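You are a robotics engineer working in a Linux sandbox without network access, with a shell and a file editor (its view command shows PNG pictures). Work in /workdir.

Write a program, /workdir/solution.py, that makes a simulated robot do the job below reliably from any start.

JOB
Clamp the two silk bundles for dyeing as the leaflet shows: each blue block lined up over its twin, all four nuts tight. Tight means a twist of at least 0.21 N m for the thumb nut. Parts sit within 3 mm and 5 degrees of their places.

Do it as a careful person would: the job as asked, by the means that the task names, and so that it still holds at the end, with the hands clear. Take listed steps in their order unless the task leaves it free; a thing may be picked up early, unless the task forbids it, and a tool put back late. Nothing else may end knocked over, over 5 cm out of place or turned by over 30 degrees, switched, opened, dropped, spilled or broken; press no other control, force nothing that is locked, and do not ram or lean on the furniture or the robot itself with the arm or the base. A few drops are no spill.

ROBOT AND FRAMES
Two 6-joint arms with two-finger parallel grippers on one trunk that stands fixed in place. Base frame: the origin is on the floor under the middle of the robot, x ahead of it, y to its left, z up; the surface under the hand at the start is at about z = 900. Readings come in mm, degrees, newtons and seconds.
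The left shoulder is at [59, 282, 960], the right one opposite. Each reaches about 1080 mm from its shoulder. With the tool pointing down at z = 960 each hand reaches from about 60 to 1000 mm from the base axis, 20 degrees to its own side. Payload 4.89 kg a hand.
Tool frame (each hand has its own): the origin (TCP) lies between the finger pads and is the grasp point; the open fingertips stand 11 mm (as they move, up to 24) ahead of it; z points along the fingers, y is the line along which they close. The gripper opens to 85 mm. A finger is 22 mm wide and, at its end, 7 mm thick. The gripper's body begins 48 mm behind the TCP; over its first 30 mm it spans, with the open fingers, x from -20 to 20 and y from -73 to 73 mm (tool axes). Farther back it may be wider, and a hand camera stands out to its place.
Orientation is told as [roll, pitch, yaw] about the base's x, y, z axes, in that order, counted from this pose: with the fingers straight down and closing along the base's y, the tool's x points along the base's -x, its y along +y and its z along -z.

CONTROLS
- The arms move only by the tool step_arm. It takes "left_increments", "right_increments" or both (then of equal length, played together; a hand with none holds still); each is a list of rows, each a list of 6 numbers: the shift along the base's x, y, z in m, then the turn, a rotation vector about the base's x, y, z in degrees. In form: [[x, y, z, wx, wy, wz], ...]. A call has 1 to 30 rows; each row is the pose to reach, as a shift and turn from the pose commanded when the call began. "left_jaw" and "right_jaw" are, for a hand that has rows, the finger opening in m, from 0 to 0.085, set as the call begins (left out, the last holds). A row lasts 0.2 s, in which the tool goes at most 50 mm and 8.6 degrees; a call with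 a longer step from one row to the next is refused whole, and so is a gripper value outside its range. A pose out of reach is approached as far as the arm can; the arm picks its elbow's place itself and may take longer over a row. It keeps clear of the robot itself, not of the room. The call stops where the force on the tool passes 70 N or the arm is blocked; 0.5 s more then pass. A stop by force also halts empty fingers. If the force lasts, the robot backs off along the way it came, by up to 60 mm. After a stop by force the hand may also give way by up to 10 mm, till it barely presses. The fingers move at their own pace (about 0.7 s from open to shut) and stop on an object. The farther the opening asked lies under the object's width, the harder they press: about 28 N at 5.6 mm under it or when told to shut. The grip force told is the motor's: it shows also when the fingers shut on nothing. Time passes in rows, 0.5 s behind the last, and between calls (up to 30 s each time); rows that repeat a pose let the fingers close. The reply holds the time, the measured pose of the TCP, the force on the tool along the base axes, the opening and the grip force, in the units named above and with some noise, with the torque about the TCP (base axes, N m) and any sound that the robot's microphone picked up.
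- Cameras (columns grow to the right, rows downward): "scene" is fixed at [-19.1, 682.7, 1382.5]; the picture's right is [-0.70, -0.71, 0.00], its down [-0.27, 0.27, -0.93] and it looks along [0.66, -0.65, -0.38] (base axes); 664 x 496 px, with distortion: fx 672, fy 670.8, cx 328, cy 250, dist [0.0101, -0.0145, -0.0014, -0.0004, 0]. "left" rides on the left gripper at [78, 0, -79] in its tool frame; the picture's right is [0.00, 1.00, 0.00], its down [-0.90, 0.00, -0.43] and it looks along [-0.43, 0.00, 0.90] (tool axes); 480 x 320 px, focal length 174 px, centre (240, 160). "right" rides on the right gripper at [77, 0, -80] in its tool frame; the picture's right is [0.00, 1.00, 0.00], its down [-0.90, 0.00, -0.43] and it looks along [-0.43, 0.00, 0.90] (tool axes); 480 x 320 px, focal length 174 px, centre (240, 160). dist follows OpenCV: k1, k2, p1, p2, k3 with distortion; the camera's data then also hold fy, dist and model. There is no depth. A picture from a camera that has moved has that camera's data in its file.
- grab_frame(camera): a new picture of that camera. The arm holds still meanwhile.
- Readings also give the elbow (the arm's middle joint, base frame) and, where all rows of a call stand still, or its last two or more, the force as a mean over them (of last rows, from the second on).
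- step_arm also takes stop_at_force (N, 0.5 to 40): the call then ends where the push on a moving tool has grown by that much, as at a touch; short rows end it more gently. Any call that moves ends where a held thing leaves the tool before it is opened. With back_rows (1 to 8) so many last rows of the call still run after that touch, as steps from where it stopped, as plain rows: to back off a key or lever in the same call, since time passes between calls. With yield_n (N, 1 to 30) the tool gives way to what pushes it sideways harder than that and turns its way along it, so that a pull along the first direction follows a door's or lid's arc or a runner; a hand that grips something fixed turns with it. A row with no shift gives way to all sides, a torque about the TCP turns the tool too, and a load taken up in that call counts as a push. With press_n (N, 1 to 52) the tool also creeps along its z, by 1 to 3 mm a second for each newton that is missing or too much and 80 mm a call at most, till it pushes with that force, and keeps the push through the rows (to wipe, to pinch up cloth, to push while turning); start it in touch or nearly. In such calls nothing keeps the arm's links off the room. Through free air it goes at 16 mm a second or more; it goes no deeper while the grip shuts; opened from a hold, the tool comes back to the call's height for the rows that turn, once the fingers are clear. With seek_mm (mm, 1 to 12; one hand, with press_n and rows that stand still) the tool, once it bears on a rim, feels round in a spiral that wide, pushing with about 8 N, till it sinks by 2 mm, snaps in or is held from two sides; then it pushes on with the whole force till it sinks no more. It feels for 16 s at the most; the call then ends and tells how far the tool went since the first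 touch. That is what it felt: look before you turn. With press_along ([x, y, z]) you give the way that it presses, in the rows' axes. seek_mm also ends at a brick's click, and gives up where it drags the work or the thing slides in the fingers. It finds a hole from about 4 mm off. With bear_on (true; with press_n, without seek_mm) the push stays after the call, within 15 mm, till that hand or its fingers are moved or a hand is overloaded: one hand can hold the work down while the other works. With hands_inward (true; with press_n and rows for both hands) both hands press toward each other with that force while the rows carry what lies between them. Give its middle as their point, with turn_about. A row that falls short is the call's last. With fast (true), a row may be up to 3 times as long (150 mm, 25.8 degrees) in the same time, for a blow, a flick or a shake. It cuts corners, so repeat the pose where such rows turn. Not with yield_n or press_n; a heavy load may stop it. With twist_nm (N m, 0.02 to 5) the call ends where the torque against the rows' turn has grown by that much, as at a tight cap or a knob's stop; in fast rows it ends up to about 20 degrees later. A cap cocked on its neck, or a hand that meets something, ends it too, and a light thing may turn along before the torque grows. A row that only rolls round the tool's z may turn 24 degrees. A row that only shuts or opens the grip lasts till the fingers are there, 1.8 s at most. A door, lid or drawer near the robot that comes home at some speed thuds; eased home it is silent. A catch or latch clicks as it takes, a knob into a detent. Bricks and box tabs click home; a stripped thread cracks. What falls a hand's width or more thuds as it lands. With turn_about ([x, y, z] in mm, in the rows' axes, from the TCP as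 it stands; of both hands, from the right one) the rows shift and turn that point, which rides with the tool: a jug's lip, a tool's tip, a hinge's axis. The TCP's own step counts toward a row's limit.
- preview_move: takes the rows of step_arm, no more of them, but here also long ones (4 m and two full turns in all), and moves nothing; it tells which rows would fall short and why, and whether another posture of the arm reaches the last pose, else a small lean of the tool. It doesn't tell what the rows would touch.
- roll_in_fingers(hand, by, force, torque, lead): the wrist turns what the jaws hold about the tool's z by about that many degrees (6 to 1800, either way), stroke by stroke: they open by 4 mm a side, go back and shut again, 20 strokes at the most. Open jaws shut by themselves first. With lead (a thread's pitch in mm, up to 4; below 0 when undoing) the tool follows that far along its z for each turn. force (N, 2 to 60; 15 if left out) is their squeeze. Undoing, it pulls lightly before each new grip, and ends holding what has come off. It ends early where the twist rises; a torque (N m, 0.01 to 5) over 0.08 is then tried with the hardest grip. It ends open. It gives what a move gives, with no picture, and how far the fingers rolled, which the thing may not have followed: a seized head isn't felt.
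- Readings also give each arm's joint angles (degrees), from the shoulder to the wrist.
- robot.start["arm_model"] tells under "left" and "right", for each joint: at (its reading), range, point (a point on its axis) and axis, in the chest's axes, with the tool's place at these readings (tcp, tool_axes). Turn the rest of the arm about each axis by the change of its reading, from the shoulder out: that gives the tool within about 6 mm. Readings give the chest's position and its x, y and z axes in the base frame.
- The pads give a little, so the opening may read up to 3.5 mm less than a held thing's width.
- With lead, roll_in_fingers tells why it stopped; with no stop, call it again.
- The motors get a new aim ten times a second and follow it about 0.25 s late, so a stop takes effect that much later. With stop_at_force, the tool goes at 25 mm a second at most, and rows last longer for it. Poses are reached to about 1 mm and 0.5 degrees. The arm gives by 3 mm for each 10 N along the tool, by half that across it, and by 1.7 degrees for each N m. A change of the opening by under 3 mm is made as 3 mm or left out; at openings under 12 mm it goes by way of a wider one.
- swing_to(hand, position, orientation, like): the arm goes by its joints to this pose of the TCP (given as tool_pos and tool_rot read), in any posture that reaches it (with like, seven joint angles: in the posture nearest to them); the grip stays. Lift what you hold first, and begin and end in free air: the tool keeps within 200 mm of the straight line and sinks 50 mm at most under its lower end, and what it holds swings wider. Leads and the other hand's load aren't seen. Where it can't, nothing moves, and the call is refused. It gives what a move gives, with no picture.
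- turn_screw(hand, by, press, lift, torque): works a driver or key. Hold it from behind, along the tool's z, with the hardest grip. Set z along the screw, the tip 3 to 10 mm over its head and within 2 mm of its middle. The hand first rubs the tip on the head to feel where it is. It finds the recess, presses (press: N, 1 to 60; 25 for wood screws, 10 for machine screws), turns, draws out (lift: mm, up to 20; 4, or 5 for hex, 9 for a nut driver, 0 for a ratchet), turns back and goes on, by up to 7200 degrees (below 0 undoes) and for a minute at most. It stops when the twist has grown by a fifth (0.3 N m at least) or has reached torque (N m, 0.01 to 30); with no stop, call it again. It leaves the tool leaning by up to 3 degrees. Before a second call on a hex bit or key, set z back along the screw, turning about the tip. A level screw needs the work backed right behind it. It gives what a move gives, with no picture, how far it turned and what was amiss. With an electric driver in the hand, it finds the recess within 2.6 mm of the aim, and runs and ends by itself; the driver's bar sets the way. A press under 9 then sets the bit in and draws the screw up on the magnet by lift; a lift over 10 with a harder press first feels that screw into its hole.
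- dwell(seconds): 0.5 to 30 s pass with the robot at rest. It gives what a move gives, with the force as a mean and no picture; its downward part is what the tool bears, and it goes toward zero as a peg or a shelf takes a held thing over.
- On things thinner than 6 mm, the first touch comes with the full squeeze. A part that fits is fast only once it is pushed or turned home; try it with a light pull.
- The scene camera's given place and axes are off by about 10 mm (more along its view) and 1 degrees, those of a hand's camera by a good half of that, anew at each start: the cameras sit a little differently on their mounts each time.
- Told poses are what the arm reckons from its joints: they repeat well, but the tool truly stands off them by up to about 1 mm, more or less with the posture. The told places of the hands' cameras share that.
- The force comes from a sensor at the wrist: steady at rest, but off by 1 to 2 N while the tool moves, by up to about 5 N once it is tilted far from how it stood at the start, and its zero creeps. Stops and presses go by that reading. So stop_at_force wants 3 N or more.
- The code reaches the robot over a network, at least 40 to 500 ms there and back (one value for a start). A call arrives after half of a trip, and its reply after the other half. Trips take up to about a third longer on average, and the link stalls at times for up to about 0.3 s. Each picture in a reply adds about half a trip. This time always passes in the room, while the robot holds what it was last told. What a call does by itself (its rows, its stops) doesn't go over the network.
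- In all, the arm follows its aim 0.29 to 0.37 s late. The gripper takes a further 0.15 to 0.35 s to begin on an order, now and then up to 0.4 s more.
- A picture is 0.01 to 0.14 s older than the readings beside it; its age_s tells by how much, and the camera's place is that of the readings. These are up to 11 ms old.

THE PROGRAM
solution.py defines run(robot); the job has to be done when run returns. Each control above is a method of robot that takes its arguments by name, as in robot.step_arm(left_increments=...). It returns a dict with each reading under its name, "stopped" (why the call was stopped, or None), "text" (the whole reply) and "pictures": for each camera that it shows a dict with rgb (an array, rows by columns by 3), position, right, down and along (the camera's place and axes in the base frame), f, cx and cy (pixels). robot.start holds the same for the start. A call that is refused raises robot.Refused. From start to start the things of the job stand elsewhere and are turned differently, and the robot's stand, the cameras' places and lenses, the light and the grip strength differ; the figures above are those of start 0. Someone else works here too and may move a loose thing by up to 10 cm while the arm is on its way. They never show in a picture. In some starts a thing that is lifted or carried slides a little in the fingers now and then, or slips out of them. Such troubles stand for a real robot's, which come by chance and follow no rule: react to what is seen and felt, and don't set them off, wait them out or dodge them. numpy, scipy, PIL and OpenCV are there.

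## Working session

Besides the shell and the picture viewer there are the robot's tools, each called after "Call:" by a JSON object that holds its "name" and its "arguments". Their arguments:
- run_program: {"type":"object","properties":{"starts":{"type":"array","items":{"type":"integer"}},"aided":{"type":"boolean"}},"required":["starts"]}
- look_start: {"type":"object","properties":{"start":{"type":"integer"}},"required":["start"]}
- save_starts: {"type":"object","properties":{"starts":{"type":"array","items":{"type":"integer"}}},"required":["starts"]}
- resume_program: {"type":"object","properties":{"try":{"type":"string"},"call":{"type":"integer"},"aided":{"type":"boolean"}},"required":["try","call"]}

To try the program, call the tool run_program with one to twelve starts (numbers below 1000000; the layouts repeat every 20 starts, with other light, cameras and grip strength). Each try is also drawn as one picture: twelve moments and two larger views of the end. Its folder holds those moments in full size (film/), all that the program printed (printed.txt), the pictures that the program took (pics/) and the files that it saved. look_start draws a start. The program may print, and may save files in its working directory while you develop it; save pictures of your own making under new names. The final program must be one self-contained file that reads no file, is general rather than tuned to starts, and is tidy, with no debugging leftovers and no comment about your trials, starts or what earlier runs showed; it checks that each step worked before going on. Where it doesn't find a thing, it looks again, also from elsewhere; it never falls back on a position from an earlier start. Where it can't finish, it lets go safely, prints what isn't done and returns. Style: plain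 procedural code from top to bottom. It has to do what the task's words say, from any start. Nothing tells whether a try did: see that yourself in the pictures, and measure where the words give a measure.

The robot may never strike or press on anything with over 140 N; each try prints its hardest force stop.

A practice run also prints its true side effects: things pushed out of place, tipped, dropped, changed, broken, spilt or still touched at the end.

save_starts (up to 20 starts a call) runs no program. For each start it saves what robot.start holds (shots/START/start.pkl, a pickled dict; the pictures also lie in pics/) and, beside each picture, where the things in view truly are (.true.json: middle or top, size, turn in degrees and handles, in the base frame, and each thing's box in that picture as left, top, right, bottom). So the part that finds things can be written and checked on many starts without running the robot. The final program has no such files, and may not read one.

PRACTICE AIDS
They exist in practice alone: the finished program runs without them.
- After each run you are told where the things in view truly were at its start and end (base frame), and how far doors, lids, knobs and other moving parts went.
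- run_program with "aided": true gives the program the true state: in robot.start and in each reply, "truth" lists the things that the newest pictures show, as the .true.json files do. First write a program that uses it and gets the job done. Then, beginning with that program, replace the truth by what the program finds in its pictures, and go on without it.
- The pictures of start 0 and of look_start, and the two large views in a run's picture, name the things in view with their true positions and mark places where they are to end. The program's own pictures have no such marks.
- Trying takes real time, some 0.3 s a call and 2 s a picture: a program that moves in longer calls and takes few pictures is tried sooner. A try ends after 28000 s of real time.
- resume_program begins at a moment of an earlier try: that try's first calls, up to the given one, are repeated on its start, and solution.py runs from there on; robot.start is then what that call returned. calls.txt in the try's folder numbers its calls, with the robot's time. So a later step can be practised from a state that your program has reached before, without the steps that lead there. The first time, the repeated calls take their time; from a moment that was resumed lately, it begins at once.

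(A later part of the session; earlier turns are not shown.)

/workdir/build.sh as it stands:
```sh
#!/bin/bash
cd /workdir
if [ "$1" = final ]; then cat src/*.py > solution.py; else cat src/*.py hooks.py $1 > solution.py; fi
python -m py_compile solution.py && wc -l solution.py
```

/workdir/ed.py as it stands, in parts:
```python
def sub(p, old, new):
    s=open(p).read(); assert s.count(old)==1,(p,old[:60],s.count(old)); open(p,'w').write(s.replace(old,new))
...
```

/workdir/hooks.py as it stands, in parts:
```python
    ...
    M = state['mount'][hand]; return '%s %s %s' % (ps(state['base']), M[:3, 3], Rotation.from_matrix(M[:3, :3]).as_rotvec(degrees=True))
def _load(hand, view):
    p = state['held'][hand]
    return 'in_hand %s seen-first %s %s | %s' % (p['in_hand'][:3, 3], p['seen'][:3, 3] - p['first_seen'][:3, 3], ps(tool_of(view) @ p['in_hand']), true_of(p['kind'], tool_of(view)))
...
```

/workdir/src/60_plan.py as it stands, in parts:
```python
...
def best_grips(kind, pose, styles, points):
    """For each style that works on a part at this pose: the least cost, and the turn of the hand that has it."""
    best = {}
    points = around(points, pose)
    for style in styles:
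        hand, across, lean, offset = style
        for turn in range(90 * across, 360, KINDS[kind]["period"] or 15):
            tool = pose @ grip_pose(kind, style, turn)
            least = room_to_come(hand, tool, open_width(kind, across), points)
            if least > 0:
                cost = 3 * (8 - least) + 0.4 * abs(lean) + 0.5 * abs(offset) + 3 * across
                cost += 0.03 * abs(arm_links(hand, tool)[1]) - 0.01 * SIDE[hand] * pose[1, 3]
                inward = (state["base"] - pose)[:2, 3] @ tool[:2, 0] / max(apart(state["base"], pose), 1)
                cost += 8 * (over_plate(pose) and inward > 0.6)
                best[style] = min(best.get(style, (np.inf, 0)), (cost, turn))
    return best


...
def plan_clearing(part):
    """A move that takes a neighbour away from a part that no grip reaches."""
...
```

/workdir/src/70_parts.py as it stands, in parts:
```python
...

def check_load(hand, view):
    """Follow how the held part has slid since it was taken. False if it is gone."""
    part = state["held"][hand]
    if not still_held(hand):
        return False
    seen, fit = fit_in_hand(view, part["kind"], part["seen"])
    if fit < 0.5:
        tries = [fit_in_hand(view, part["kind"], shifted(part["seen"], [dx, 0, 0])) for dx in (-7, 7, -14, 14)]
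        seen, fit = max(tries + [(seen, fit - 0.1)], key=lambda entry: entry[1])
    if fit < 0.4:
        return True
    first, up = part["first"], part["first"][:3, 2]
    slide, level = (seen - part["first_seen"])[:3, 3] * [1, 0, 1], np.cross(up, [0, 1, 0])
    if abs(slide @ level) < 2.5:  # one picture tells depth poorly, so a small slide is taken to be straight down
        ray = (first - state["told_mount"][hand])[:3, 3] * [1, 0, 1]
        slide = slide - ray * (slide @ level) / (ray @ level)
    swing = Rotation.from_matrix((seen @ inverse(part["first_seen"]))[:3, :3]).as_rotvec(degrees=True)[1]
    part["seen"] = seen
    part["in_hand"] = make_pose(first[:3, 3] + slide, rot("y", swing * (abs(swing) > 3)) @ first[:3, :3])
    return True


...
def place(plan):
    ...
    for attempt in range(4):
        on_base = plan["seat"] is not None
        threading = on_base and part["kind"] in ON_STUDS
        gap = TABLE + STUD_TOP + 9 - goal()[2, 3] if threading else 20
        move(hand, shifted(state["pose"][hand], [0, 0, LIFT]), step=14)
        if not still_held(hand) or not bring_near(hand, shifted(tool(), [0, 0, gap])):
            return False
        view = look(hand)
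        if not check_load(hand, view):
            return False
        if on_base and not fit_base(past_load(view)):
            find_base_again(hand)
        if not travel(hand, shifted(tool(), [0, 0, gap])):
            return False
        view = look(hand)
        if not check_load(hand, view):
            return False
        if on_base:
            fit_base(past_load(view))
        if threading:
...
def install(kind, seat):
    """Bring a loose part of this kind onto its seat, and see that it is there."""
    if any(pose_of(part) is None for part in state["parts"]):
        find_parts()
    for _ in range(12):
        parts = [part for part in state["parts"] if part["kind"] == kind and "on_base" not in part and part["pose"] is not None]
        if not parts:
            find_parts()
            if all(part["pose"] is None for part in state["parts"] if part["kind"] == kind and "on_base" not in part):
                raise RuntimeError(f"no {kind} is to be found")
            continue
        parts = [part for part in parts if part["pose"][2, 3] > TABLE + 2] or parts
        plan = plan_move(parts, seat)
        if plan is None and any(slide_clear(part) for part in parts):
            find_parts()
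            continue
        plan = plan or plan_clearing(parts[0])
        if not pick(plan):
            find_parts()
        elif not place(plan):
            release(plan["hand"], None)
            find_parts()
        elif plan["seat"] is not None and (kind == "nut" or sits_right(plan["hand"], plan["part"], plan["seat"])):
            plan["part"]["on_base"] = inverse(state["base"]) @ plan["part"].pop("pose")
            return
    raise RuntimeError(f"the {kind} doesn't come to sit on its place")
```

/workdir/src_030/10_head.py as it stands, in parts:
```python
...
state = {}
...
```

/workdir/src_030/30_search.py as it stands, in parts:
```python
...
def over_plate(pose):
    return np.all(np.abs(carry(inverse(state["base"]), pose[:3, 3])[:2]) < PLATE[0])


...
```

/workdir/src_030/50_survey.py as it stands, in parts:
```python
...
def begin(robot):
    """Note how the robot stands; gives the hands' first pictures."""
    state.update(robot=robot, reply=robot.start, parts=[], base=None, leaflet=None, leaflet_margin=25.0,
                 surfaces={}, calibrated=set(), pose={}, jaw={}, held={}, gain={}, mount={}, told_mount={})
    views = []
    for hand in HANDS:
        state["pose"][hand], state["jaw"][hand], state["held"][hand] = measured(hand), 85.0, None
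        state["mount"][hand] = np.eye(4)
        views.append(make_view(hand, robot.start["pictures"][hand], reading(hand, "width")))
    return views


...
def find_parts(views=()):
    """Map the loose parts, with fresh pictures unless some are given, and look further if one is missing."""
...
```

View /workdir/v/a.png

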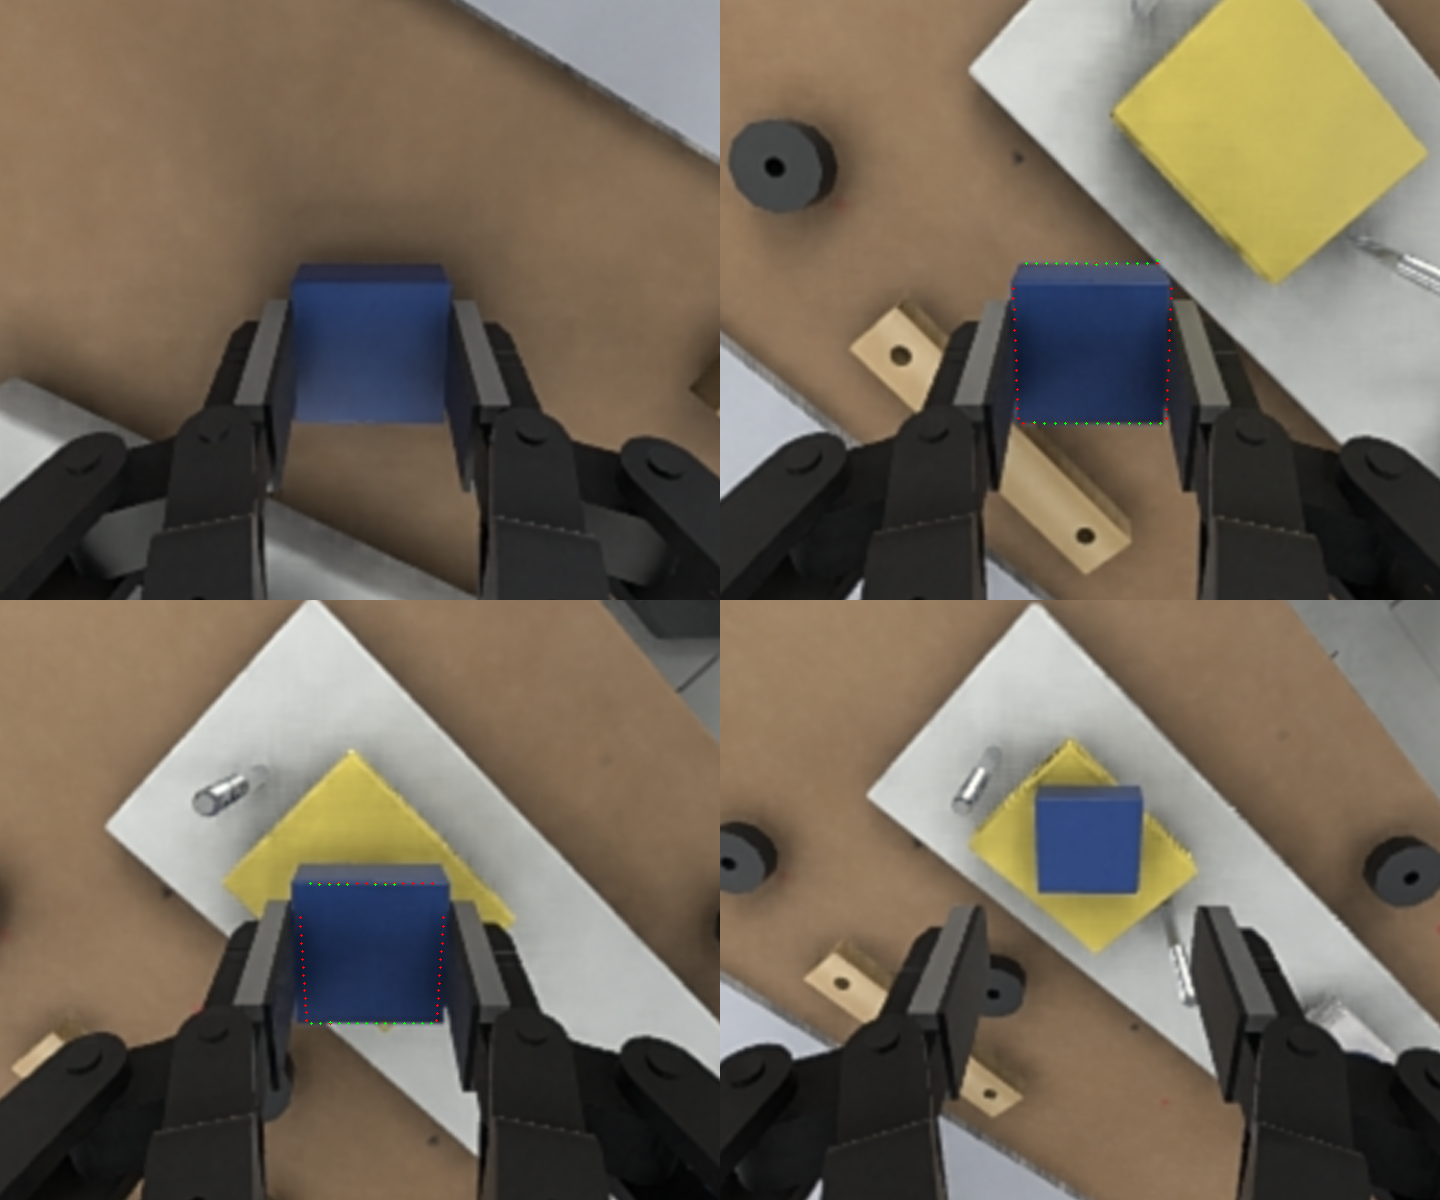

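```bash
cd /workdir && cat > /tmp/e.py <<'EOF'
import sys; sys.path.insert(0,'/workdir')
from ed import *
sub('src/70_parts.py', '''def check_load(hand, view):
    """Follow how the held part has slid since it was taken. False if it is gone."""
''', '''def check_load(hand, view, least_fit):
    """Follow how the held part has slid since it was taken, if the view shows that well. False if it is gone."""
''')
sub('src/70_parts.py', '''    if fit < 0.4:
        return True
    first, up''', '''    if fit < least_fit:
        return True
    first, up''')
sub('src/70_parts.py', '''        if not check_load(hand, view):
            return False
        if on_base and not''', '''        if not check_load(hand, view, 0.4):
            return False
        if on_base and not''')
sub('src/70_parts.py', '''        if not check_load(hand, view):
            return False
        if on_base:
''', '''        if not check_load(hand, view, 0.8):  # the part's edges are less sure against the base than against the table
            return False
        if on_base:
''')
sub('src/70_parts.py', '''        find_parts()
    for _ in range(12):
''', '''        find_parts()
    state["tried"] = []
    for _ in range(12):
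''')
sub('src/70_parts.py', '''        plan = plan or plan_clearing(parts[0])
''', '''        plan = plan or plan_clearing(parts[0])
        if plan["seat"] is not None:
            state["tried"].append(plan["style"])
''')
sub('src/60_plan.py', '''                cost += 8 * (over_plate(pose) and inward > 0.6)
''', '''                cost += 8 * (over_plate(pose) and inward > 0.6) + 3 * state["tried"].count(style)
''')
sub('src/50_survey.py', 'surfaces={}, calibrated=set(),', 'surfaces={}, tried=[], calibrated=set(),')
sub('hooks.py', 'def _load(hand, view):', 'def _load(hand, view, least):')
EOF
python /tmp/e.py && ./build.sh && for d in runs/032_* runs/028_start5{07,13,19}; do grep -E "fit_in_hand|check_load" $d/log.txt | sed -E 's/^\[[ 0-9]*\] //' | awk '/^fit_in_hand/{q=$NF; sub(/\]/,"",q); k=$3; if (!($2 in b) || q>b[$2]) b[$2]=q; v=$2} /^check_load/{printf "%s:%s ", substr(k,1,2), b[v]} END{print ""}'; done
```

```text
1682 solution.py
wh:0.90 wh:0.50 wh:0.60 wh:0.47 wh:0.67 wh:0.71 wh:0.92 wh:0.68 ye:0.88 ye:0.97 ro:0.76 ro:0.84 sq:1.00 sq:1.00 ba:0.94 ba:0.83 ba:0.98 ba:0.94 ba:0.80 ba:0.81 nu:1.00 nu:1.00 nu:0.97 nu:0.91 nu:1.00 nu:1.00 nu:1.00 nu:1.00 
wh:0.72 wh:0.43 ye:0.67 ye:0.65 ro:0.77 ro:0.88 sq:1.00 sq:0.96 ba:0.93 ba:0.92 ba:0.85 ba:0.75 nu:1.00 nu:1.00 nu:1.00 nu:1.00 nu:1.00 nu:0.94 nu:1.00 nu:1.00 
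wh:0.57 wh:0.62 ye:0.59 ye:0.59 ro:0.88 ro:0.88 sq:0.96 sq:0.56 sq:1.00 sq:1.00 ba:0.94 ba:0.92 ba:0.99 ba:0.99 ba:0.86 ba:0.80 nu:0.97 nu:0.97 nu:1.00 nu:1.00 nu:1.00 nu:0.97 nu:0.94 nu:0.81 nu:1.00 nu:0.97 
wh:0.83 wh:0.68 wh:0.86 wh:0.34 ye:0.80 ye:0.55 ro:0.79 ro:0.83 sq:1.00 sq:0.96 ba:0.70 ba:0.86 ba:0.99 ba:0.78 nu:0.97 nu:1.00 nu:1.00 nu:0.97 nu:1.00 nu:0.97 nu:1.00 nu:1.00 
wh:0.93 wh:0.56 ye:0.86 ye:0.64 ro:0.88 ro:0.73 sq:1.00 sq:1.00 ba:0.93 ba:0.90 ba:0.89 ba:0.73 nu:1.00 nu:1.00 nu:1.00 nu:1.00 nu:1.00 nu:1.00 nu:0.94 nu:0.94 
wh:0.56 wh:0.63 wh:0.62 wh:0.77 ye:0.60 ye:0.58 ro:1.00 ro:0.96 sq:1.00 sq:1.00 ba:0.93 ba:0.92 ba:0.97 ba:0.97 ba:0.95 ba:0.76 nu:1.00 nu:1.00 nu:0.97 nu:1.00 nu:1.00 nu:0.97 nu:1.00 nu:1.00 
wh:0.91 wh:0.52 ye:0.60 ye:0.65 ro:0.81 ro:0.81 sq:1.00 sq:0.96 ba:0.96 ba:0.91 ba:0.84 ba:0.95 ba:0.98 ba:0.75 nu:0.84 nu:0.75 nu:0.94 nu:0.97 nu:1.00 nu:0.97 nu:1.00 nu:1.00 
wh:0.61 wh:0.62 ye:0.62 ye:0.66 ro:1.00 ro:1.00 sq:0.96 sq:1.00 ba:0.96 ba:0.85 ba:0.90 ba:0.81 nu:0.94 nu:1.00 nu:0.97 nu:1.00 nu:1.00 nu:0.97 nu:1.00 nu:1.00 
wh:0.80 wh:0.76 ye:0.67 ye:0.60 ye:0.67 ye:0.67 ye:0.63 ye:0.67 ro:0.77 ro:0.73 sq:1.00 sq:1.00 ba:0.91 ba:0.83 ba:0.95 ba:0.95 ba:0.96 ba:0.78 nu:1.00 nu:1.00 nu:1.00 nu:0.97 nu:1.00 nu:0.97 nu:1.00 nu:0.94 nu:0.94 nu:1.00 
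```

```bash
cd /workdir && ./build.sh final && (python -m pyflakes solution.py 2>&1 | head; awk 'length>128{print FILENAME": "FNR": "length}' solution.py; grep -n "#" solution.py | grep -v -- "-----" | cut -c1-150; for f in $(grep -oE "^def \w+" solution.py | cut -c5-); do n=$(grep -cw $f solution.py); [ $n -lt 2 ] && echo unused $f; done; for f in $(grep -oE "^[A-Z_]+" solution.py); do n=$(grep -cw $f solution.py); [ $n -lt 2 ] && echo unused $f; done; grep -nE "open\(|pickle|truth|print\(" solution.py); cp -r src src_033
```

```text
1587 solution.py
python3.13: No module named pyflakes
16:HIGH = 1215.0  # a tool height that clears everything on the table
17:CARRY = 1025.0  # a tool height that carries a part over the studs
18:LIFT = 35.0  # how far over the table a part is carried where there is room: it clears the loose parts
21:# The leaflet stands like a tent. Its frame lies in the middle of its front foot, with x to its back.
24:# The clamp base. Its x axis points from the round block to the square one.
30:# Loose parts: colour class, length, width, height, and the turn after which each looks the same.
40:NUT_OPEN, NUT_SHUT = 43.0, 20.0  # finger openings for turning a nut
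43:# N m for the nuts in turn: all over what the job asks, the later ones for fingers that slip sooner.
46:# The leaflet's steps: each part with its seat on the base (x, height of its underside, turn).
53:PALE = ("white", "yellow", "wood")  # parts that show best by their lit top face
54:TABLE_COLOUR = np.float32([1.22, 1.0, 0.775])  # red, green and blue, as all pictures are scaled to show it
55:LIT = 1.25  # how much brighter than the table such a face is, at least, outside shadows
56:RIVAL = {"round": "square", "square": "round"}  # parts of one colour
58:NEAR_BIAS = 0.6  # a part between the fingers shows this much farther from the camera than it is
60:# How far a thing that lies flat may be off: x, y, z in mm, then about x, y, z in degrees.
63:# The part of the table that is searched, as a grid.
67:# What the program knows while it runs.
614:    least = min(20.0, carry(pose, [[100, 20, -58], [100, -20, -58]])[:, 2].min() - TABLE)  # the camera's corners
1181:    if pose[2, 3] > TABLE + 2:  # it rests on the plate and goes off its nearer side
1269:    if abs(slide @ level) < 2.5:  # one picture tells depth poorly, so a small slide is taken to be straight down
1353:        if not check_load(hand, view, 0.8):  # the part's edges are less sure against the base than against the table
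1395:    if fit < 0.4:  # the other hand's camera may show it better
1548:    firm = 0  # tightening one nut can slacken the other, so both have to hold on a second visit
unused B
unused L
129:def footprint(kind):
160:    return [(footprint(kind), 0.0, height, colour)] + holes
488:    rim = carry(inverse(state["base"]) @ pose, at_height(along_polygon(footprint(kind), 4)[0], 0))
497:    for _, guess in candidates(views, footprint(kind), spec["colour"], TABLE + 10, yaws, allowed, 7 if kind == "nut" else 4):
592:            points = top_face(footprint(kind), KINDS[kind]["size"][2])
736:            ground[covered(footprint(part["kind"]), part["pose"], 0)] = 8.0
935:        allowed &= ~covered(footprint(twin["kind"]), pose_of(twin), 0)
936:    patches = candidates(views, footprint(kind), colour, TABLE + 22, range(0, KINDS[kind]["period"] or 1, 15), allowed, 2)
987:            state["bare"] |= covered(footprint(part["kind"]), part["pose"], 10)
1102:    for dx, dy in np.round(along_polygon(footprint(kind), 6)[0] @ rot("z", yaw)[:2, :2].T / CELL).astype(int):
1568:            print(f"The {hand} hand can't get clear: {trouble}.")
1585:        print(f"Stopped: {trouble}.")
1587:    print(f"Not done: {', '.join(to_do)}." if to_do else "Both bundles are clamped and all four nuts are tight.")
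```

Call:
{"name": "run_program", "arguments": {"starts": [301,306,309,314,304,310]}}

```text
start 301: the program ran to its end; ended at 1432 s after 636 calls; force stops 0; side effects: none; picture: runs/033_start301/film.png
truly, at the start (base frame, mm): dye clamp base middle [655.0, -30.0, 936.0], turned -90.0 degrees; white silk bundle middle [618.0, -255.0, 907.0], turned -93.0 degrees; round resist block middle [754.0, -237.0, 907.0], turned -21.0 degrees; clamp bar middle [805.0, 55.0, 906.0], turned -87.0 degrees; yellow silk bundle middle [646.0, 211.0, 907.0], turned -175.0 degrees; square resist block middle [754.0, 243.0, 907.0], turned 133.0 degrees; clamp bar middle [798.0, -101.0, 906.0], turned -90.0 degrees; thumb nut middle [576.0, 64.0, 908.0], turned 6.0 degrees; thumb nut middle [738.0, -17.0, 908.0], turned -88.0 degrees; thumb nut middle [752.0, 84.0, 908.0], turned 89.0 degrees; thumb nut middle [747.0, -136.0, 908.0], turned 113.0 degrees; dyeing leaflet middle [701.0, -539.0, 1033.0], turned -87.0 degrees
truly, at the end (base frame, mm): dye clamp base middle [654.0, -30.0, 936.0], turned -90.0 degrees; white silk bundle middle [653.0, 55.0, 928.0], turned -90.0 degrees; round resist block middle [653.0, 55.0, 942.0], turned -80.0 degrees; clamp bar middle [654.0, 54.0, 956.0], turned -89.0 degrees; yellow silk bundle middle [654.0, -115.0, 928.0], turned -90.0 degrees; square resist block middle [653.0, -116.0, 942.0], turned 180.0 degrees; clamp bar middle [654.0, -115.0, 956.0], turned -90.0 degrees; thumb nut middle [654.0, 5.0, 970.0], turned -20.0 degrees; thumb nut middle [654.0, -65.0, 970.0], turned -111.0 degrees; thumb nut middle [654.0, 105.0, 970.0], turned 74.0 degrees; thumb nut middle [654.0, -165.0, 970.0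], turned 43.0 degrees; dyeing leaflet middle [701.0, -539.0, 1033.0], turned -87.0 degrees; orange city block middle [627.0, 715.0, 912.0], turned -10.0 degrees
Both bundles are clamped and all four nuts are tight.

start 306: the program ran to its end; ended at 1450 s after 651 calls; force stops 0; side effects: none; picture: runs/033_start306/film.png
truly, at the start (base frame, mm): dye clamp base middle [571.0, 81.0, 936.0], turned -89.0 degrees; white silk bundle middle [589.0, -172.0, 907.0], turned -82.0 degrees; round resist block middle [699.0, -69.0, 907.0], turned -172.0 degrees; clamp bar middle [716.0, 183.0, 906.0], turned -58.0 degrees; yellow silk bundle middle [585.0, 302.0, 907.0], turned -118.0 degrees; square resist block middle [584.0, 412.0, 907.0], turned -45.0 degrees; clamp bar middle [755.0, -15.0, 906.0], turned -93.0 degrees; thumb nut middle [677.0, 377.0, 908.0], turned 143.0 degrees; thumb nut middle [687.0, 64.0, 908.0], turned 48.0 degrees; thumb nut middle [521.0, -136.0, 908.0], turned 74.0 degrees; thumb nut middle [672.0, 2.0, 908.0], turned 136.0 degrees
truly, at the end (base frame, mm): dye clamp base middle [568.0, 84.0, 936.0], turned -89.0 degrees; white silk bundle middle [567.0, 167.0, 928.0], turned 91.0 degrees; round resist block middle [566.0, 169.0, 942.0], turned 175.0 degrees; clamp bar middle [566.0, 168.0, 956.0], turned -88.0 degrees; yellow silk bundle middle [570.0, -2.0, 928.0], turned 91.0 degrees; square resist block middle [569.0, -2.0, 942.0], turned 2.0 degrees; clamp bar middle [570.0, -1.0, 956.0], turned 91.0 degrees; thumb nut middle [565.0, 219.0, 970.0], turned 86.0 degrees; thumb nut middle [567.0, 119.0, 970.0], turned 33.0 degrees; thumb nut middle [568.0, 49.0, 970.0], turned 71.0 degrees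; thumb nut middle [571.0, -51.0, 970.0], turned 114.0 degrees; dyeing leaflet middle [665.0, -440.0, 1033.0], turned -90.0 degrees
Both bundles are clamped and all four nuts are tight.

start 309: the program ran to its end; ended at 1262 s after 579 calls; force stops 0; side effects: none; picture: runs/033_start309/film.png
truly, at the start (base frame, mm): dye clamp base middle [614.0, -31.0, 936.0], turned -89.0 degrees; white silk bundle middle [613.0, -257.0, 907.0], turned -91.0 degrees; round resist block middle [764.0, -265.0, 907.0], turned 55.0 degrees; clamp bar middle [771.0, 96.0, 906.0], turned -46.0 degrees; yellow silk bundle middle [674.0, 217.0, 907.0], turned 170.0 degrees; square resist block middle [723.0, 320.0, 907.0], turned -101.0 degrees; clamp bar middle [761.0, -129.0, 906.0], turned -130.0 degrees; thumb nut middle [749.0, 237.0, 908.0], turned 79.0 degrees; thumb nut middle [614.0, 301.0, 908.0], turned -114.0 degrees; thumb nut middle [710.0, -30.0, 908.0], turned 36.0 degrees; thumb nut middle [696.0, -252.0, 908.0], turned 105.0 degrees
truly, at the end (base frame, mm): dye clamp base middle [615.0, -30.0, 936.0], turned -89.0 degrees; white silk bundle middle [614.0, 55.0, 928.0], turned 91.0 degrees; round resist block middle [614.0, 56.0, 942.0], turned 57.0 degrees; clamp bar middle [613.0, 56.0, 956.0], turned -89.0 degrees; yellow silk bundle middle [616.0, -115.0, 928.0], turned -90.0 degrees; square resist block middle [615.0, -115.0, 942.0], turned -89.0 degrees; clamp bar middle [616.0, -114.0, 956.0], turned -89.0 degrees; thumb nut middle [614.0, 5.0, 970.0], turned 52.0 degrees; thumb nut middle [613.0, 105.0, 970.0], turned -156.0 degrees; thumb nut middle [616.0, -165.0, 970.0], turned -32.0 degrees; thumb nut middle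 [615.0, -65.0, 970.0], turned 163.0 degrees; dyeing leaflet middle [717.0, -538.0, 1033.0], turned -93.0 degrees
Both bundles are clamped and all four nuts are tight.

start 314: the program ran to its end; ended at 1135 s after 570 calls; force stops 0; side effects: none; picture: runs/033_start314/film.png
truly, at the start (base frame, mm): dye clamp base middle [585.0, 19.0, 936.0], turned 87.0 degrees; white silk bundle middle [541.0, -266.0, 907.0], turned 63.0 degrees; round resist block middle [638.0, -257.0, 907.0], turned 3.0 degrees; clamp bar middle [748.0, 39.0, 906.0], turned 91.0 degrees; yellow silk bundle middle [588.0, 300.0, 907.0], turned 62.0 degrees; square resist block middle [699.0, 187.0, 907.0], turned 74.0 degrees; clamp bar middle [708.0, -110.0, 906.0], turned -110.0 degrees; thumb nut middle [687.0, 89.0, 908.0], turned 18.0 degrees; thumb nut middle [687.0, 22.0, 908.0], turned -102.0 degrees; thumb nut middle [619.0, -196.0, 908.0], turned -97.0 degrees; thumb nut middle [701.0, -259.0, 908.0], turned 2.0 degrees; dyeing leaflet middle [679.0, -550.0, 1033.0], turned -90.0 degrees
truly, at the end (base frame, mm): dye clamp base middle [582.0, 21.0, 936.0], turned 87.0 degrees; white silk bundle middle [578.0, -63.0, 928.0], turned 88.0 degrees; round resist block middle [578.0, -64.0, 942.0], turned 1.0 degrees; clamp bar middle [585.0, 105.0, 956.0], turned 87.0 degrees; yellow silk bundle middle [585.0, 105.0, 928.0], turned -93.0 degrees; square resist block middle [585.0, 105.0, 942.0], turned -2.0 degrees; clamp bar middle [578.0, -65.0, 956.0], turned -93.0 degrees; thumb nut middle [583.0, 56.0, 970.0], turned 11.0 degrees; thumb nut middle [588.0, 156.0, 970.0], turned -96.0 degrees; thumb nut middle [575.0, -114.0, 970.0],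 turned -117.0 degrees; thumb nut middle [580.0, -14.0, 970.0], turned 74.0 degrees; dyeing leaflet middle [679.0, -550.0, 1033.0], turned -90.0 degrees; orange city block middle [577.0, 715.0, 912.0], turned -10.0 degrees
Both bundles are clamped and all four nuts are tight.

start 304: the program ran to its end; ended at 1342 s after 603 calls; force stops 0; side effects: none; picture: runs/033_start304/film.png
truly, at the start (base frame, mm): dye clamp base middle [655.0, -30.0, 936.0], turned -90.0 degrees; white silk bundle middle [637.0, -249.0, 907.0], turned -143.0 degrees; round resist block middle [744.0, -301.0, 907.0], turned 92.0 degrees; clamp bar middle [767.0, 38.0, 906.0], turned -64.0 degrees; yellow silk bundle middle [622.0, 196.0, 907.0], turned -26.0 degrees; square resist block middle [734.0, 212.0, 907.0], turned 11.0 degrees; clamp bar middle [783.0, -130.0, 906.0], turned -106.0 degrees; thumb nut middle [604.0, 328.0, 908.0], turned -68.0 degrees; thumb nut middle [565.0, 69.0, 908.0], turned -26.0 degrees; thumb nut middle [780.0, -236.0, 908.0], turned 54.0 degrees; thumb nut middle [585.0, -333.0, 908.0], turned 74.0 degrees; dyeing leaflet middle [729.0, -550.0, 1033.0], turned -90.0 degrees
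truly, at the end (base frame, mm): dye clamp base middle [653.0, -32.0, 936.0], turned -91.0 degrees; white silk bundle middle [654.0, 53.0, 928.0], turned 89.0 degrees; round resist block middle [655.0, 53.0, 942.0], turned 107.0 degrees; clamp bar middle [655.0, 53.0, 956.0], turned -91.0 degrees; yellow silk bundle middle [651.0, -116.0, 928.0], turned 90.0 degrees; square resist block middle [652.0, -117.0, 942.0], turned 89.0 degrees; clamp bar middle [652.0, -116.0, 956.0], turned -91.0 degrees; thumb nut middle [654.0, 103.0, 970.0], turned -98.0 degrees; thumb nut middle [652.0, -167.0, 970.0], turned -62.0 degrees; thumb nut middle [653.0, -67.0, 970.0], turned 52.0 degrees; thumb nut middle [653.0, 3.0, 970.0], turned 71.0 degrees; dyeing leaflet middle [729.0, -550.0, 1033.0], turned -90.0 degrees
Both bundles are clamped and all four nuts are tight.

start 310: the program ran to its end; ended at 1165 s after 621 calls; force stops 0; side effects: none; picture: runs/033_start310/film.png
truly, at the start (base frame, mm): dye clamp base middle [573.0, -68.0, 936.0], turned -86.0 degrees; white silk bundle middle [565.0, -324.0, 907.0], turned 4.0 degrees; round resist block middle [705.0, -330.0, 907.0], turned -70.0 degrees; clamp bar middle [751.0, -44.0, 906.0], turned -94.0 degrees; yellow silk bundle middle [592.0, 254.0, 907.0], turned 116.0 degrees; square resist block middle [718.0, 174.0, 907.0], turned -33.0 degrees; clamp bar middle [759.0, -213.0, 906.0], turned 92.0 degrees; thumb nut middle [680.0, -37.0, 908.0], turned -51.0 degrees; thumb nut middle [688.0, -105.0, 908.0], turned 176.0 degrees; thumb nut middle [680.0, -164.0, 908.0], turned -56.0 degrees; thumb nut middle [706.0, -257.0, 908.0], turned -81.0 degrees; dyeing leaflet middle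 [646.0, -586.0, 1033.0], turned -89.0 degrees
truly, at the end (base frame, mm): dye clamp base middle [572.0, -68.0, 936.0], turned -87.0 degrees; white silk bundle middle [567.0, 17.0, 928.0], turned -86.0 degrees; round resist block middle [567.0, 16.0, 942.0], turned -81.0 degrees; clamp bar middle [567.0, 17.0, 956.0], turned -86.0 degrees; yellow silk bundle middle [577.0, -153.0, 928.0], turned -87.0 degrees; square resist block middle [577.0, -153.0, 942.0], turned 3.0 degrees; clamp bar middle [578.0, -152.0, 956.0], turned 93.0 degrees; thumb nut middle [574.0, -103.0, 970.0], turned -66.0 degrees; thumb nut middle [570.0, -33.0, 970.0], turned 155.0 degrees; thumb nut middle [564.0, 67.0, 970.0], turned -62.0 degrees; thumb nut middle [580.0, -203.0, 970.0], turned -114.0 degrees; dyeing leaflet middle [646.0, -586.0, 1033.0], turned -89.0 degrees; orange city block middle [577.0, 665.0, 912.0], turned -10.0 degrees; grey city block middle [673.0, 666.0, 912.0], turned 82.0 degrees
Both bundles are clamped and all four nuts are tight.
```

```bash
cd /workdir; cat src/*.py | cmp - solution.py && echo "solution.py is the final build"; for d in runs/033_*; do echo "$d: $(cat $d/printed.txt | tr '\n' ' ' | cut -c1-120)"; done; ls runs/033_start306; tail -3 runs/033_start306/calls.txt
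```

```text
solution.py is the final build
runs/033_start301: Both bundles are clamped and all four nuts are tight. 
runs/033_start304: Both bundles are clamped and all four nuts are tight. 
runs/033_start306: Both bundles are clamped and all four nuts are tight. 
runs/033_start309: Both bundles are clamped and all four nuts are tight. 
runs/033_start310: Both bundles are clamped and all four nuts are tight. 
runs/033_start314: Both bundles are clamped and all four nuts are tight. 
calls.txt
film
film.png
pics
printed.txt
solution.py
649 1441.6 s step_arm
650 1445.8 s step_arm
651 1450.1 s step_arm
```

View /workdir/runs/033_start306/film.png

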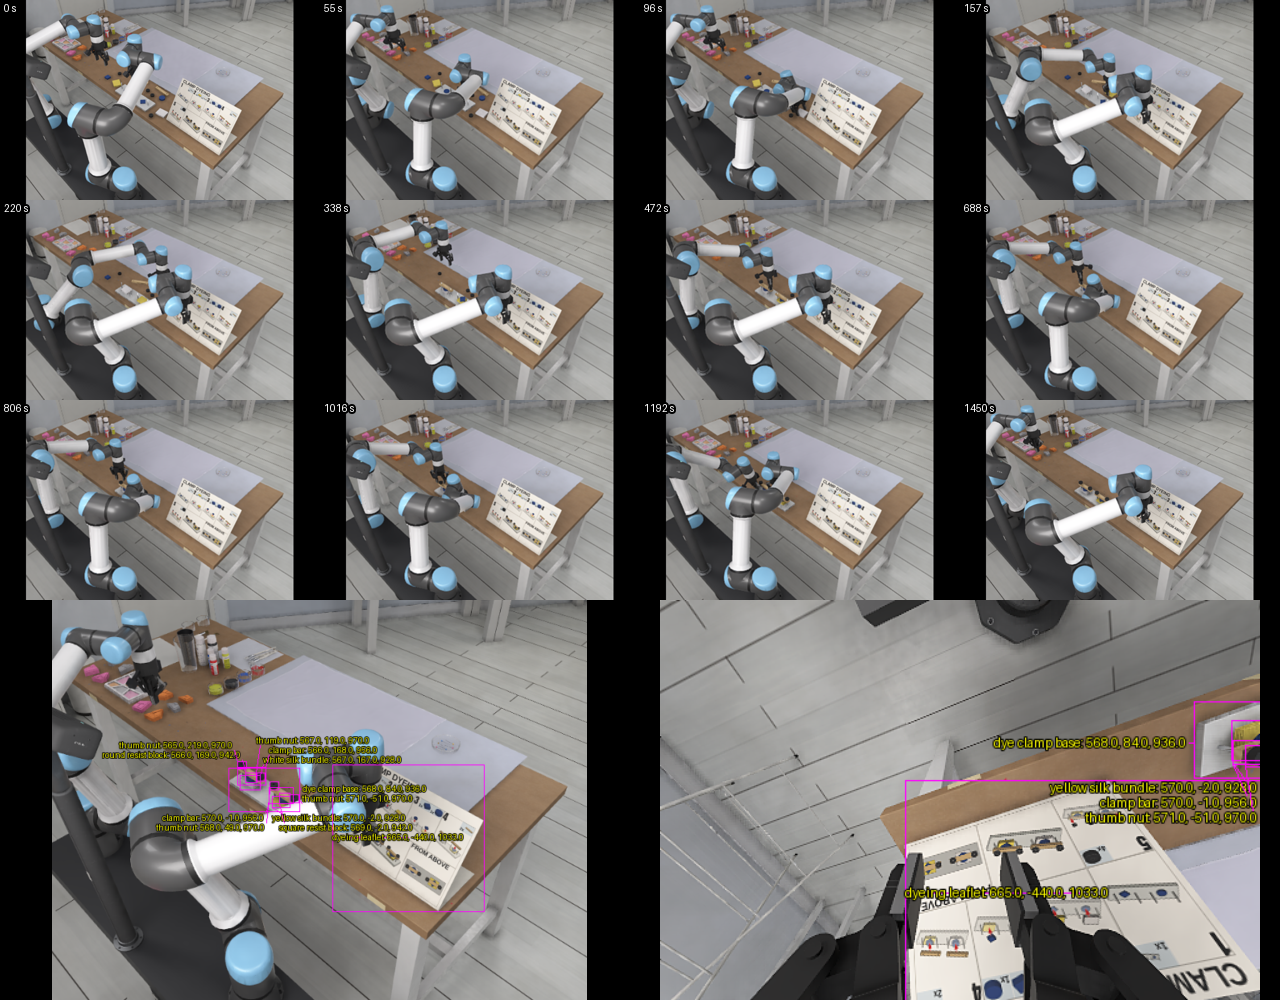

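Call:
{"name": "run_program", "arguments": {"starts": [300,305,312,315,318,319]}}

```text
start 300: the program ran to its end; ended at 1315 s after 619 calls; force stops 0; side effects: none; picture: runs/034_start300/film.png
truly, at the start (base frame, mm): dye clamp base middle [605.0, 70.0, 936.0], turned -90.0 degrees; white silk bundle middle [583.0, -147.0, 907.0], turned -20.0 degrees; round resist block middle [694.0, -171.0, 907.0], turned -180.0 degrees; clamp bar middle [755.0, 145.0, 906.0], turned -90.0 degrees; yellow silk bundle middle [551.0, 287.0, 907.0], turned 159.0 degrees; square resist block middle [721.0, 285.0, 907.0], turned -161.0 degrees; clamp bar middle [750.0, -63.0, 906.0], turned -95.0 degrees; thumb nut middle [734.0, 378.0, 908.0], turned 92.0 degrees; thumb nut middle [520.0, 162.0, 908.0], turned -93.0 degrees; thumb nut middle [692.0, 180.0, 908.0], turned 97.0 degrees; thumb nut middle [700.0, -1.0, 908.0], turned -179.0 degrees; dyeing leaflet middle [679.0, -450.0, 1033.0], turned -90.0 degrees
truly, at the end (base frame, mm): dye clamp base middle [603.0, 70.0, 936.0], turned -90.0 degrees; white silk bundle middle [604.0, 154.0, 928.0], turned -90.0 degrees; round resist block middle [605.0, 154.0, 942.0], turned -164.0 degrees; clamp bar middle [604.0, 156.0, 956.0], turned -90.0 degrees; yellow silk bundle middle [604.0, -15.0, 928.0], turned -90.0 degrees; square resist block middle [603.0, -15.0, 942.0], turned -90.0 degrees; clamp bar middle [604.0, -16.0, 956.0], turned 90.0 degrees; thumb nut middle [603.0, 205.0, 970.0], turned 11.0 degrees; thumb nut middle [603.0, 105.0, 970.0], turned -99.0 degrees; thumb nut middle [604.0, 35.0, 970.0], turned 29.0 degrees; thumb nut middle [604.0, -65.0, 970.0], turned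 151.0 degrees; dyeing leaflet middle [679.0, -450.0, 1033.0], turned -90.0 degrees
Both bundles are clamped and all four nuts are tight.

start 305: the program ran to its end; ended at 1372 s after 565 calls; force stops 0; side effects: none; picture: runs/034_start305/film.png
truly, at the start (base frame, mm): dye clamp base middle [550.0, -89.0, 936.0], turned -89.0 degrees; white silk bundle middle [509.0, -310.0, 907.0], turned -82.0 degrees; round resist block middle [584.0, -295.0, 907.0], turned 6.0 degrees; clamp bar middle [679.0, -8.0, 906.0], turned -73.0 degrees; yellow silk bundle middle [521.0, 174.0, 907.0], turned -133.0 degrees; square resist block middle [674.0, 200.0, 907.0], turned -74.0 degrees; clamp bar middle [702.0, -175.0, 906.0], turned -95.0 degrees; thumb nut middle [646.0, -113.0, 908.0], turned -34.0 degrees; thumb nut middle [521.0, 291.0, 908.0], turned -153.0 degrees; thumb nut middle [647.0, 134.0, 908.0], turned 173.0 degrees; thumb nut middle [676.0, -315.0, 908.0], turned -30.0 degrees; dyeing leaflet middle [619.0, -593.0, 1033.0], turned -92.0 degrees
truly, at the end (base frame, mm): dye clamp base middle [548.0, -92.0, 936.0], turned -89.0 degrees; white silk bundle middle [546.0, -5.0, 928.0], turned -89.0 degrees; round resist block middle [547.0, -8.0, 942.0], turned 3.0 degrees; clamp bar middle [546.0, -7.0, 956.0], turned -89.0 degrees; yellow silk bundle middle [550.0, -176.0, 928.0], turned -89.0 degrees; square resist block middle [551.0, -176.0, 942.0], turned -89.0 degrees; clamp bar middle [549.0, -176.0, 956.0], turned -89.0 degrees; thumb nut middle [548.0, -57.0, 970.0], turned -44.0 degrees; thumb nut middle [546.0, 43.0, 970.0], turned 164.0 degrees; thumb nut middle [549.0, -127.0, 970.0], turned 158.0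 degrees; thumb nut middle [551.0, -227.0, 970.0], turned 85.0 degrees; dyeing leaflet middle [619.0, -593.0, 1033.0], turned -92.0 degrees; orange city block middle [527.0, 665.0, 912.0], turned -10.0 degrees; grey city block middle [623.0, 666.0, 912.0], turned 82.0 degrees
Both bundles are clamped and all four nuts are tight.

start 312: the program ran to its end; ended at 1323 s after 595 calls; force stops 0; side effects: none; picture: runs/034_start312/film.png
truly, at the start (base frame, mm): dye clamp base middle [546.0, -39.0, 936.0], turned -92.0 degrees; white silk bundle middle [518.0, -264.0, 907.0], turned -7.0 degrees; round resist block middle [687.0, -289.0, 907.0], turned 63.0 degrees; clamp bar middle [705.0, 5.0, 906.0], turned -87.0 degrees; yellow silk bundle middle [521.0, 260.0, 907.0], turned -177.0 degrees; square resist block middle [641.0, 206.0, 907.0], turned 25.0 degrees; clamp bar middle [705.0, -165.0, 906.0], turned -93.0 degrees; thumb nut middle [646.0, 18.0, 908.0], turned -96.0 degrees; thumb nut middle [648.0, -40.0, 908.0], turned -88.0 degrees; thumb nut middle [564.0, 161.0, 908.0], turned 148.0 degrees; thumb nut middle [644.0, -153.0, 908.0], turned -83.0 degrees; dyeing leaflet middle [577.0, -587.0, 1033.0], turned -86.0 degrees
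truly, at the end (base frame, mm): dye clamp base middle [544.0, -40.0, 936.0], turned -92.0 degrees; white silk bundle middle [547.0, 44.0, 928.0], turned -92.0 degrees; round resist block middle [547.0, 45.0, 942.0], turned 30.0 degrees; clamp bar middle [548.0, 45.0, 956.0], turned -92.0 degrees; yellow silk bundle middle [540.0, -124.0, 928.0], turned -92.0 degrees; square resist block middle [540.0, -125.0, 942.0], turned 88.0 degrees; clamp bar middle [541.0, -125.0, 956.0], turned 87.0 degrees; thumb nut middle [543.0, -75.0, 970.0], turned -146.0 degrees; thumb nut middle [545.0, -5.0, 970.0], turned -158.0 degrees; thumb nut middle [550.0, 95.0, 970.0], turned -152.0 degrees; thumb nut middle [539.0, -175.0, 970.0], turned -85.0 degrees; dyeing leaflet middle [577.0, -587.0, 1033.0], turned -86.0 degrees; orange city block middle [527.0, 665.0, 912.0], turned -10.0 degrees; grey city block middle [623.0, 666.0, 912.0], turned 82.0 degrees
Both bundles are clamped and all four nuts are tight.

start 315: the program ran to its end; ended at 1371 s after 607 calls; force stops 0; side effects: none; picture: runs/034_start315/film.png
truly, at the start (base frame, mm): dye clamp base middle [573.0, 75.0, 936.0], turned -90.0 degrees; white silk bundle middle [569.0, -155.0, 907.0], turned -104.0 degrees; round resist block middle [686.0, -143.0, 907.0], turned -135.0 degrees; clamp bar middle [688.0, 271.0, 906.0], turned 107.0 degrees; yellow silk bundle middle [579.0, 391.0, 907.0], turned -102.0 degrees; square resist block middle [518.0, 297.0, 907.0], turned 138.0 degrees; clamp bar middle [695.0, 3.0, 906.0], turned -82.0 degrees; thumb nut middle [475.0, 192.0, 908.0], turned 94.0 degrees; thumb nut middle [683.0, 160.0, 908.0], turned -156.0 degrees; thumb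 nut middle [481.0, 106.0, 908.0], turned -92.0 degrees; thumb nut middle [474.0, -83.0, 908.0], turned -86.0 degrees; dyeing leaflet middle [605.0, -454.0, 1033.0], turned -87.0 degrees
truly, at the end (base frame, mm): dye clamp base middle [571.0, 73.0, 936.0], turned -91.0 degrees; white silk bundle middle [573.0, 159.0, 928.0], turned -90.0 degrees; round resist block middle [573.0, 159.0, 942.0], turned -151.0 degrees; clamp bar middle [572.0, 159.0, 956.0], turned 90.0 degrees; yellow silk bundle middle [570.0, -11.0, 928.0], turned -91.0 degrees; square resist block middle [570.0, -10.0, 942.0], turned 180.0 degrees; clamp bar middle [570.0, -11.0, 956.0], turned -91.0 degrees; thumb nut middle [573.0, 208.0, 970.0], turned 50.0 degrees; thumb nut middle [571.0, 108.0, 970.0], turned 177.0 degrees; thumb nut middle [570.0, 38.0, 970.0], turned -142.0 degrees; thumb nut middle [569.0, -62.0, 970.0], turned -101.0 degrees; dyeing leaflet middle [605.0, -454.0, 1033.0], turned -87.0 degrees
Both bundles are clamped and all four nuts are tight.

start 318: the program ran to its end; ended at 1455 s after 600 calls; force stops 0; side effects: none; picture: runs/034_start318/film.png
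truly, at the start (base frame, mm): dye clamp base middle [655.0, 70.0, 936.0], turned -90.0 degrees; white silk bundle middle [645.0, -161.0, 907.0], turned 27.0 degrees; round resist block middle [795.0, -173.0, 907.0], turned -78.0 degrees; clamp bar middle [794.0, 176.0, 906.0], turned -83.0 degrees; yellow silk bundle middle [702.0, 294.0, 907.0], turned 23.0 degrees; square resist block middle [696.0, 451.0, 907.0], turned 99.0 degrees; clamp bar middle [751.0, -39.0, 906.0], turned 87.0 degrees; thumb nut middle [564.0, 236.0, 908.0], turned 33.0 degrees; thumb nut middle [740.0, 219.0, 908.0], turned 104.0 degrees; thumb nut middle [568.0, -62.0, 908.0], turned -54.0 degrees; thumb nut middle [552.0, 139.0, 908.0], turned 117.0 degrees
truly, at the end (base frame, mm): dye clamp base middle [652.0, 69.0, 936.0], turned -90.0 degrees; white silk bundle middle [652.0, 154.0, 928.0], turned -89.0 degrees; round resist block middle [652.0, 154.0, 942.0], turned -93.0 degrees; clamp bar middle [651.0, 154.0, 956.0], turned -90.0 degrees; yellow silk bundle middle [654.0, -17.0, 928.0], turned 90.0 degrees; square resist block middle [654.0, -16.0, 942.0], turned 90.0 degrees; clamp bar middle [653.0, -16.0, 956.0], turned -90.0 degrees; thumb nut middle [652.0, 204.0, 970.0], turned -9.0 degrees; thumb nut middle [652.0, 104.0, 970.0], turned 120.0 degrees; thumb nut middle [652.0, -66.0, 970.0], turned -80.0 degrees; thumb nut middle [652.0, 34.0, 970.0], turned 92.0 degrees; dyeing leaflet middle [687.0, -430.0, 1033.0], turned -90.0 degrees
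Both bundles are clamped and all four nuts are tight.

start 319: the program ran to its end; ended at 1338 s after 667 calls; force stops 0; side effects: none; picture: runs/034_start319/film.png
truly, at the start (base frame, mm): dye clamp base middle [655.0, 20.0, 936.0], turned -90.0 degrees; white silk bundle middle [617.0, -213.0, 907.0], turned -138.0 degrees; round resist block middle [710.0, -225.0, 907.0], turned -64.0 degrees; clamp bar middle [773.0, 118.0, 906.0], turned -54.0 degrees; yellow silk bundle middle [619.0, 339.0, 907.0], turned -60.0 degrees; square resist block middle [698.0, 239.0, 907.0], turned -40.0 degrees; clamp bar middle [784.0, -107.0, 906.0], turned -91.0 degrees; thumb nut middle [790.0, 276.0, 908.0], turned -174.0 degrees; thumb nut middle [742.0, 21.0, 908.0], turned 95.0 degrees; thumb nut middle [568.0, -91.0, 908.0], turned -164.0 degrees; thumb nut middle [773.0, -235.0, 908.0], turned -108.0 degrees; dyeing leaflet middle [685.0, -488.0, 1033.0], turned -92.0 degrees
truly, at the end (base frame, mm): dye clamp base middle [652.0, 20.0, 936.0], turned -90.0 degrees; white silk bundle middle [653.0, 103.0, 928.0], turned 90.0 degrees; round resist block middle [652.0, 105.0, 942.0], turned -35.0 degrees; clamp bar middle [653.0, 104.0, 956.0], turned -91.0 degrees; yellow silk bundle middle [651.0, -64.0, 928.0], turned 89.0 degrees; square resist block middle [651.0, -65.0, 942.0], turned -1.0 degrees; clamp bar middle [651.0, -65.0, 956.0], turned -90.0 degrees; thumb nut middle [653.0, 155.0, 970.0], turned 144.0 degrees; thumb nut middle [652.0, 55.0, 970.0], turned 84.0 degrees; thumb nut middle [651.0, -15.0, 970.0], turned -154.0 degrees; thumb nut middle [651.0, -115.0, 970.0], turned 154.0 degrees; dyeing leaflet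 middle [685.0, -488.0, 1033.0], turned -92.0 degrees
Both bundles are clamped and all four nuts are tight.
```

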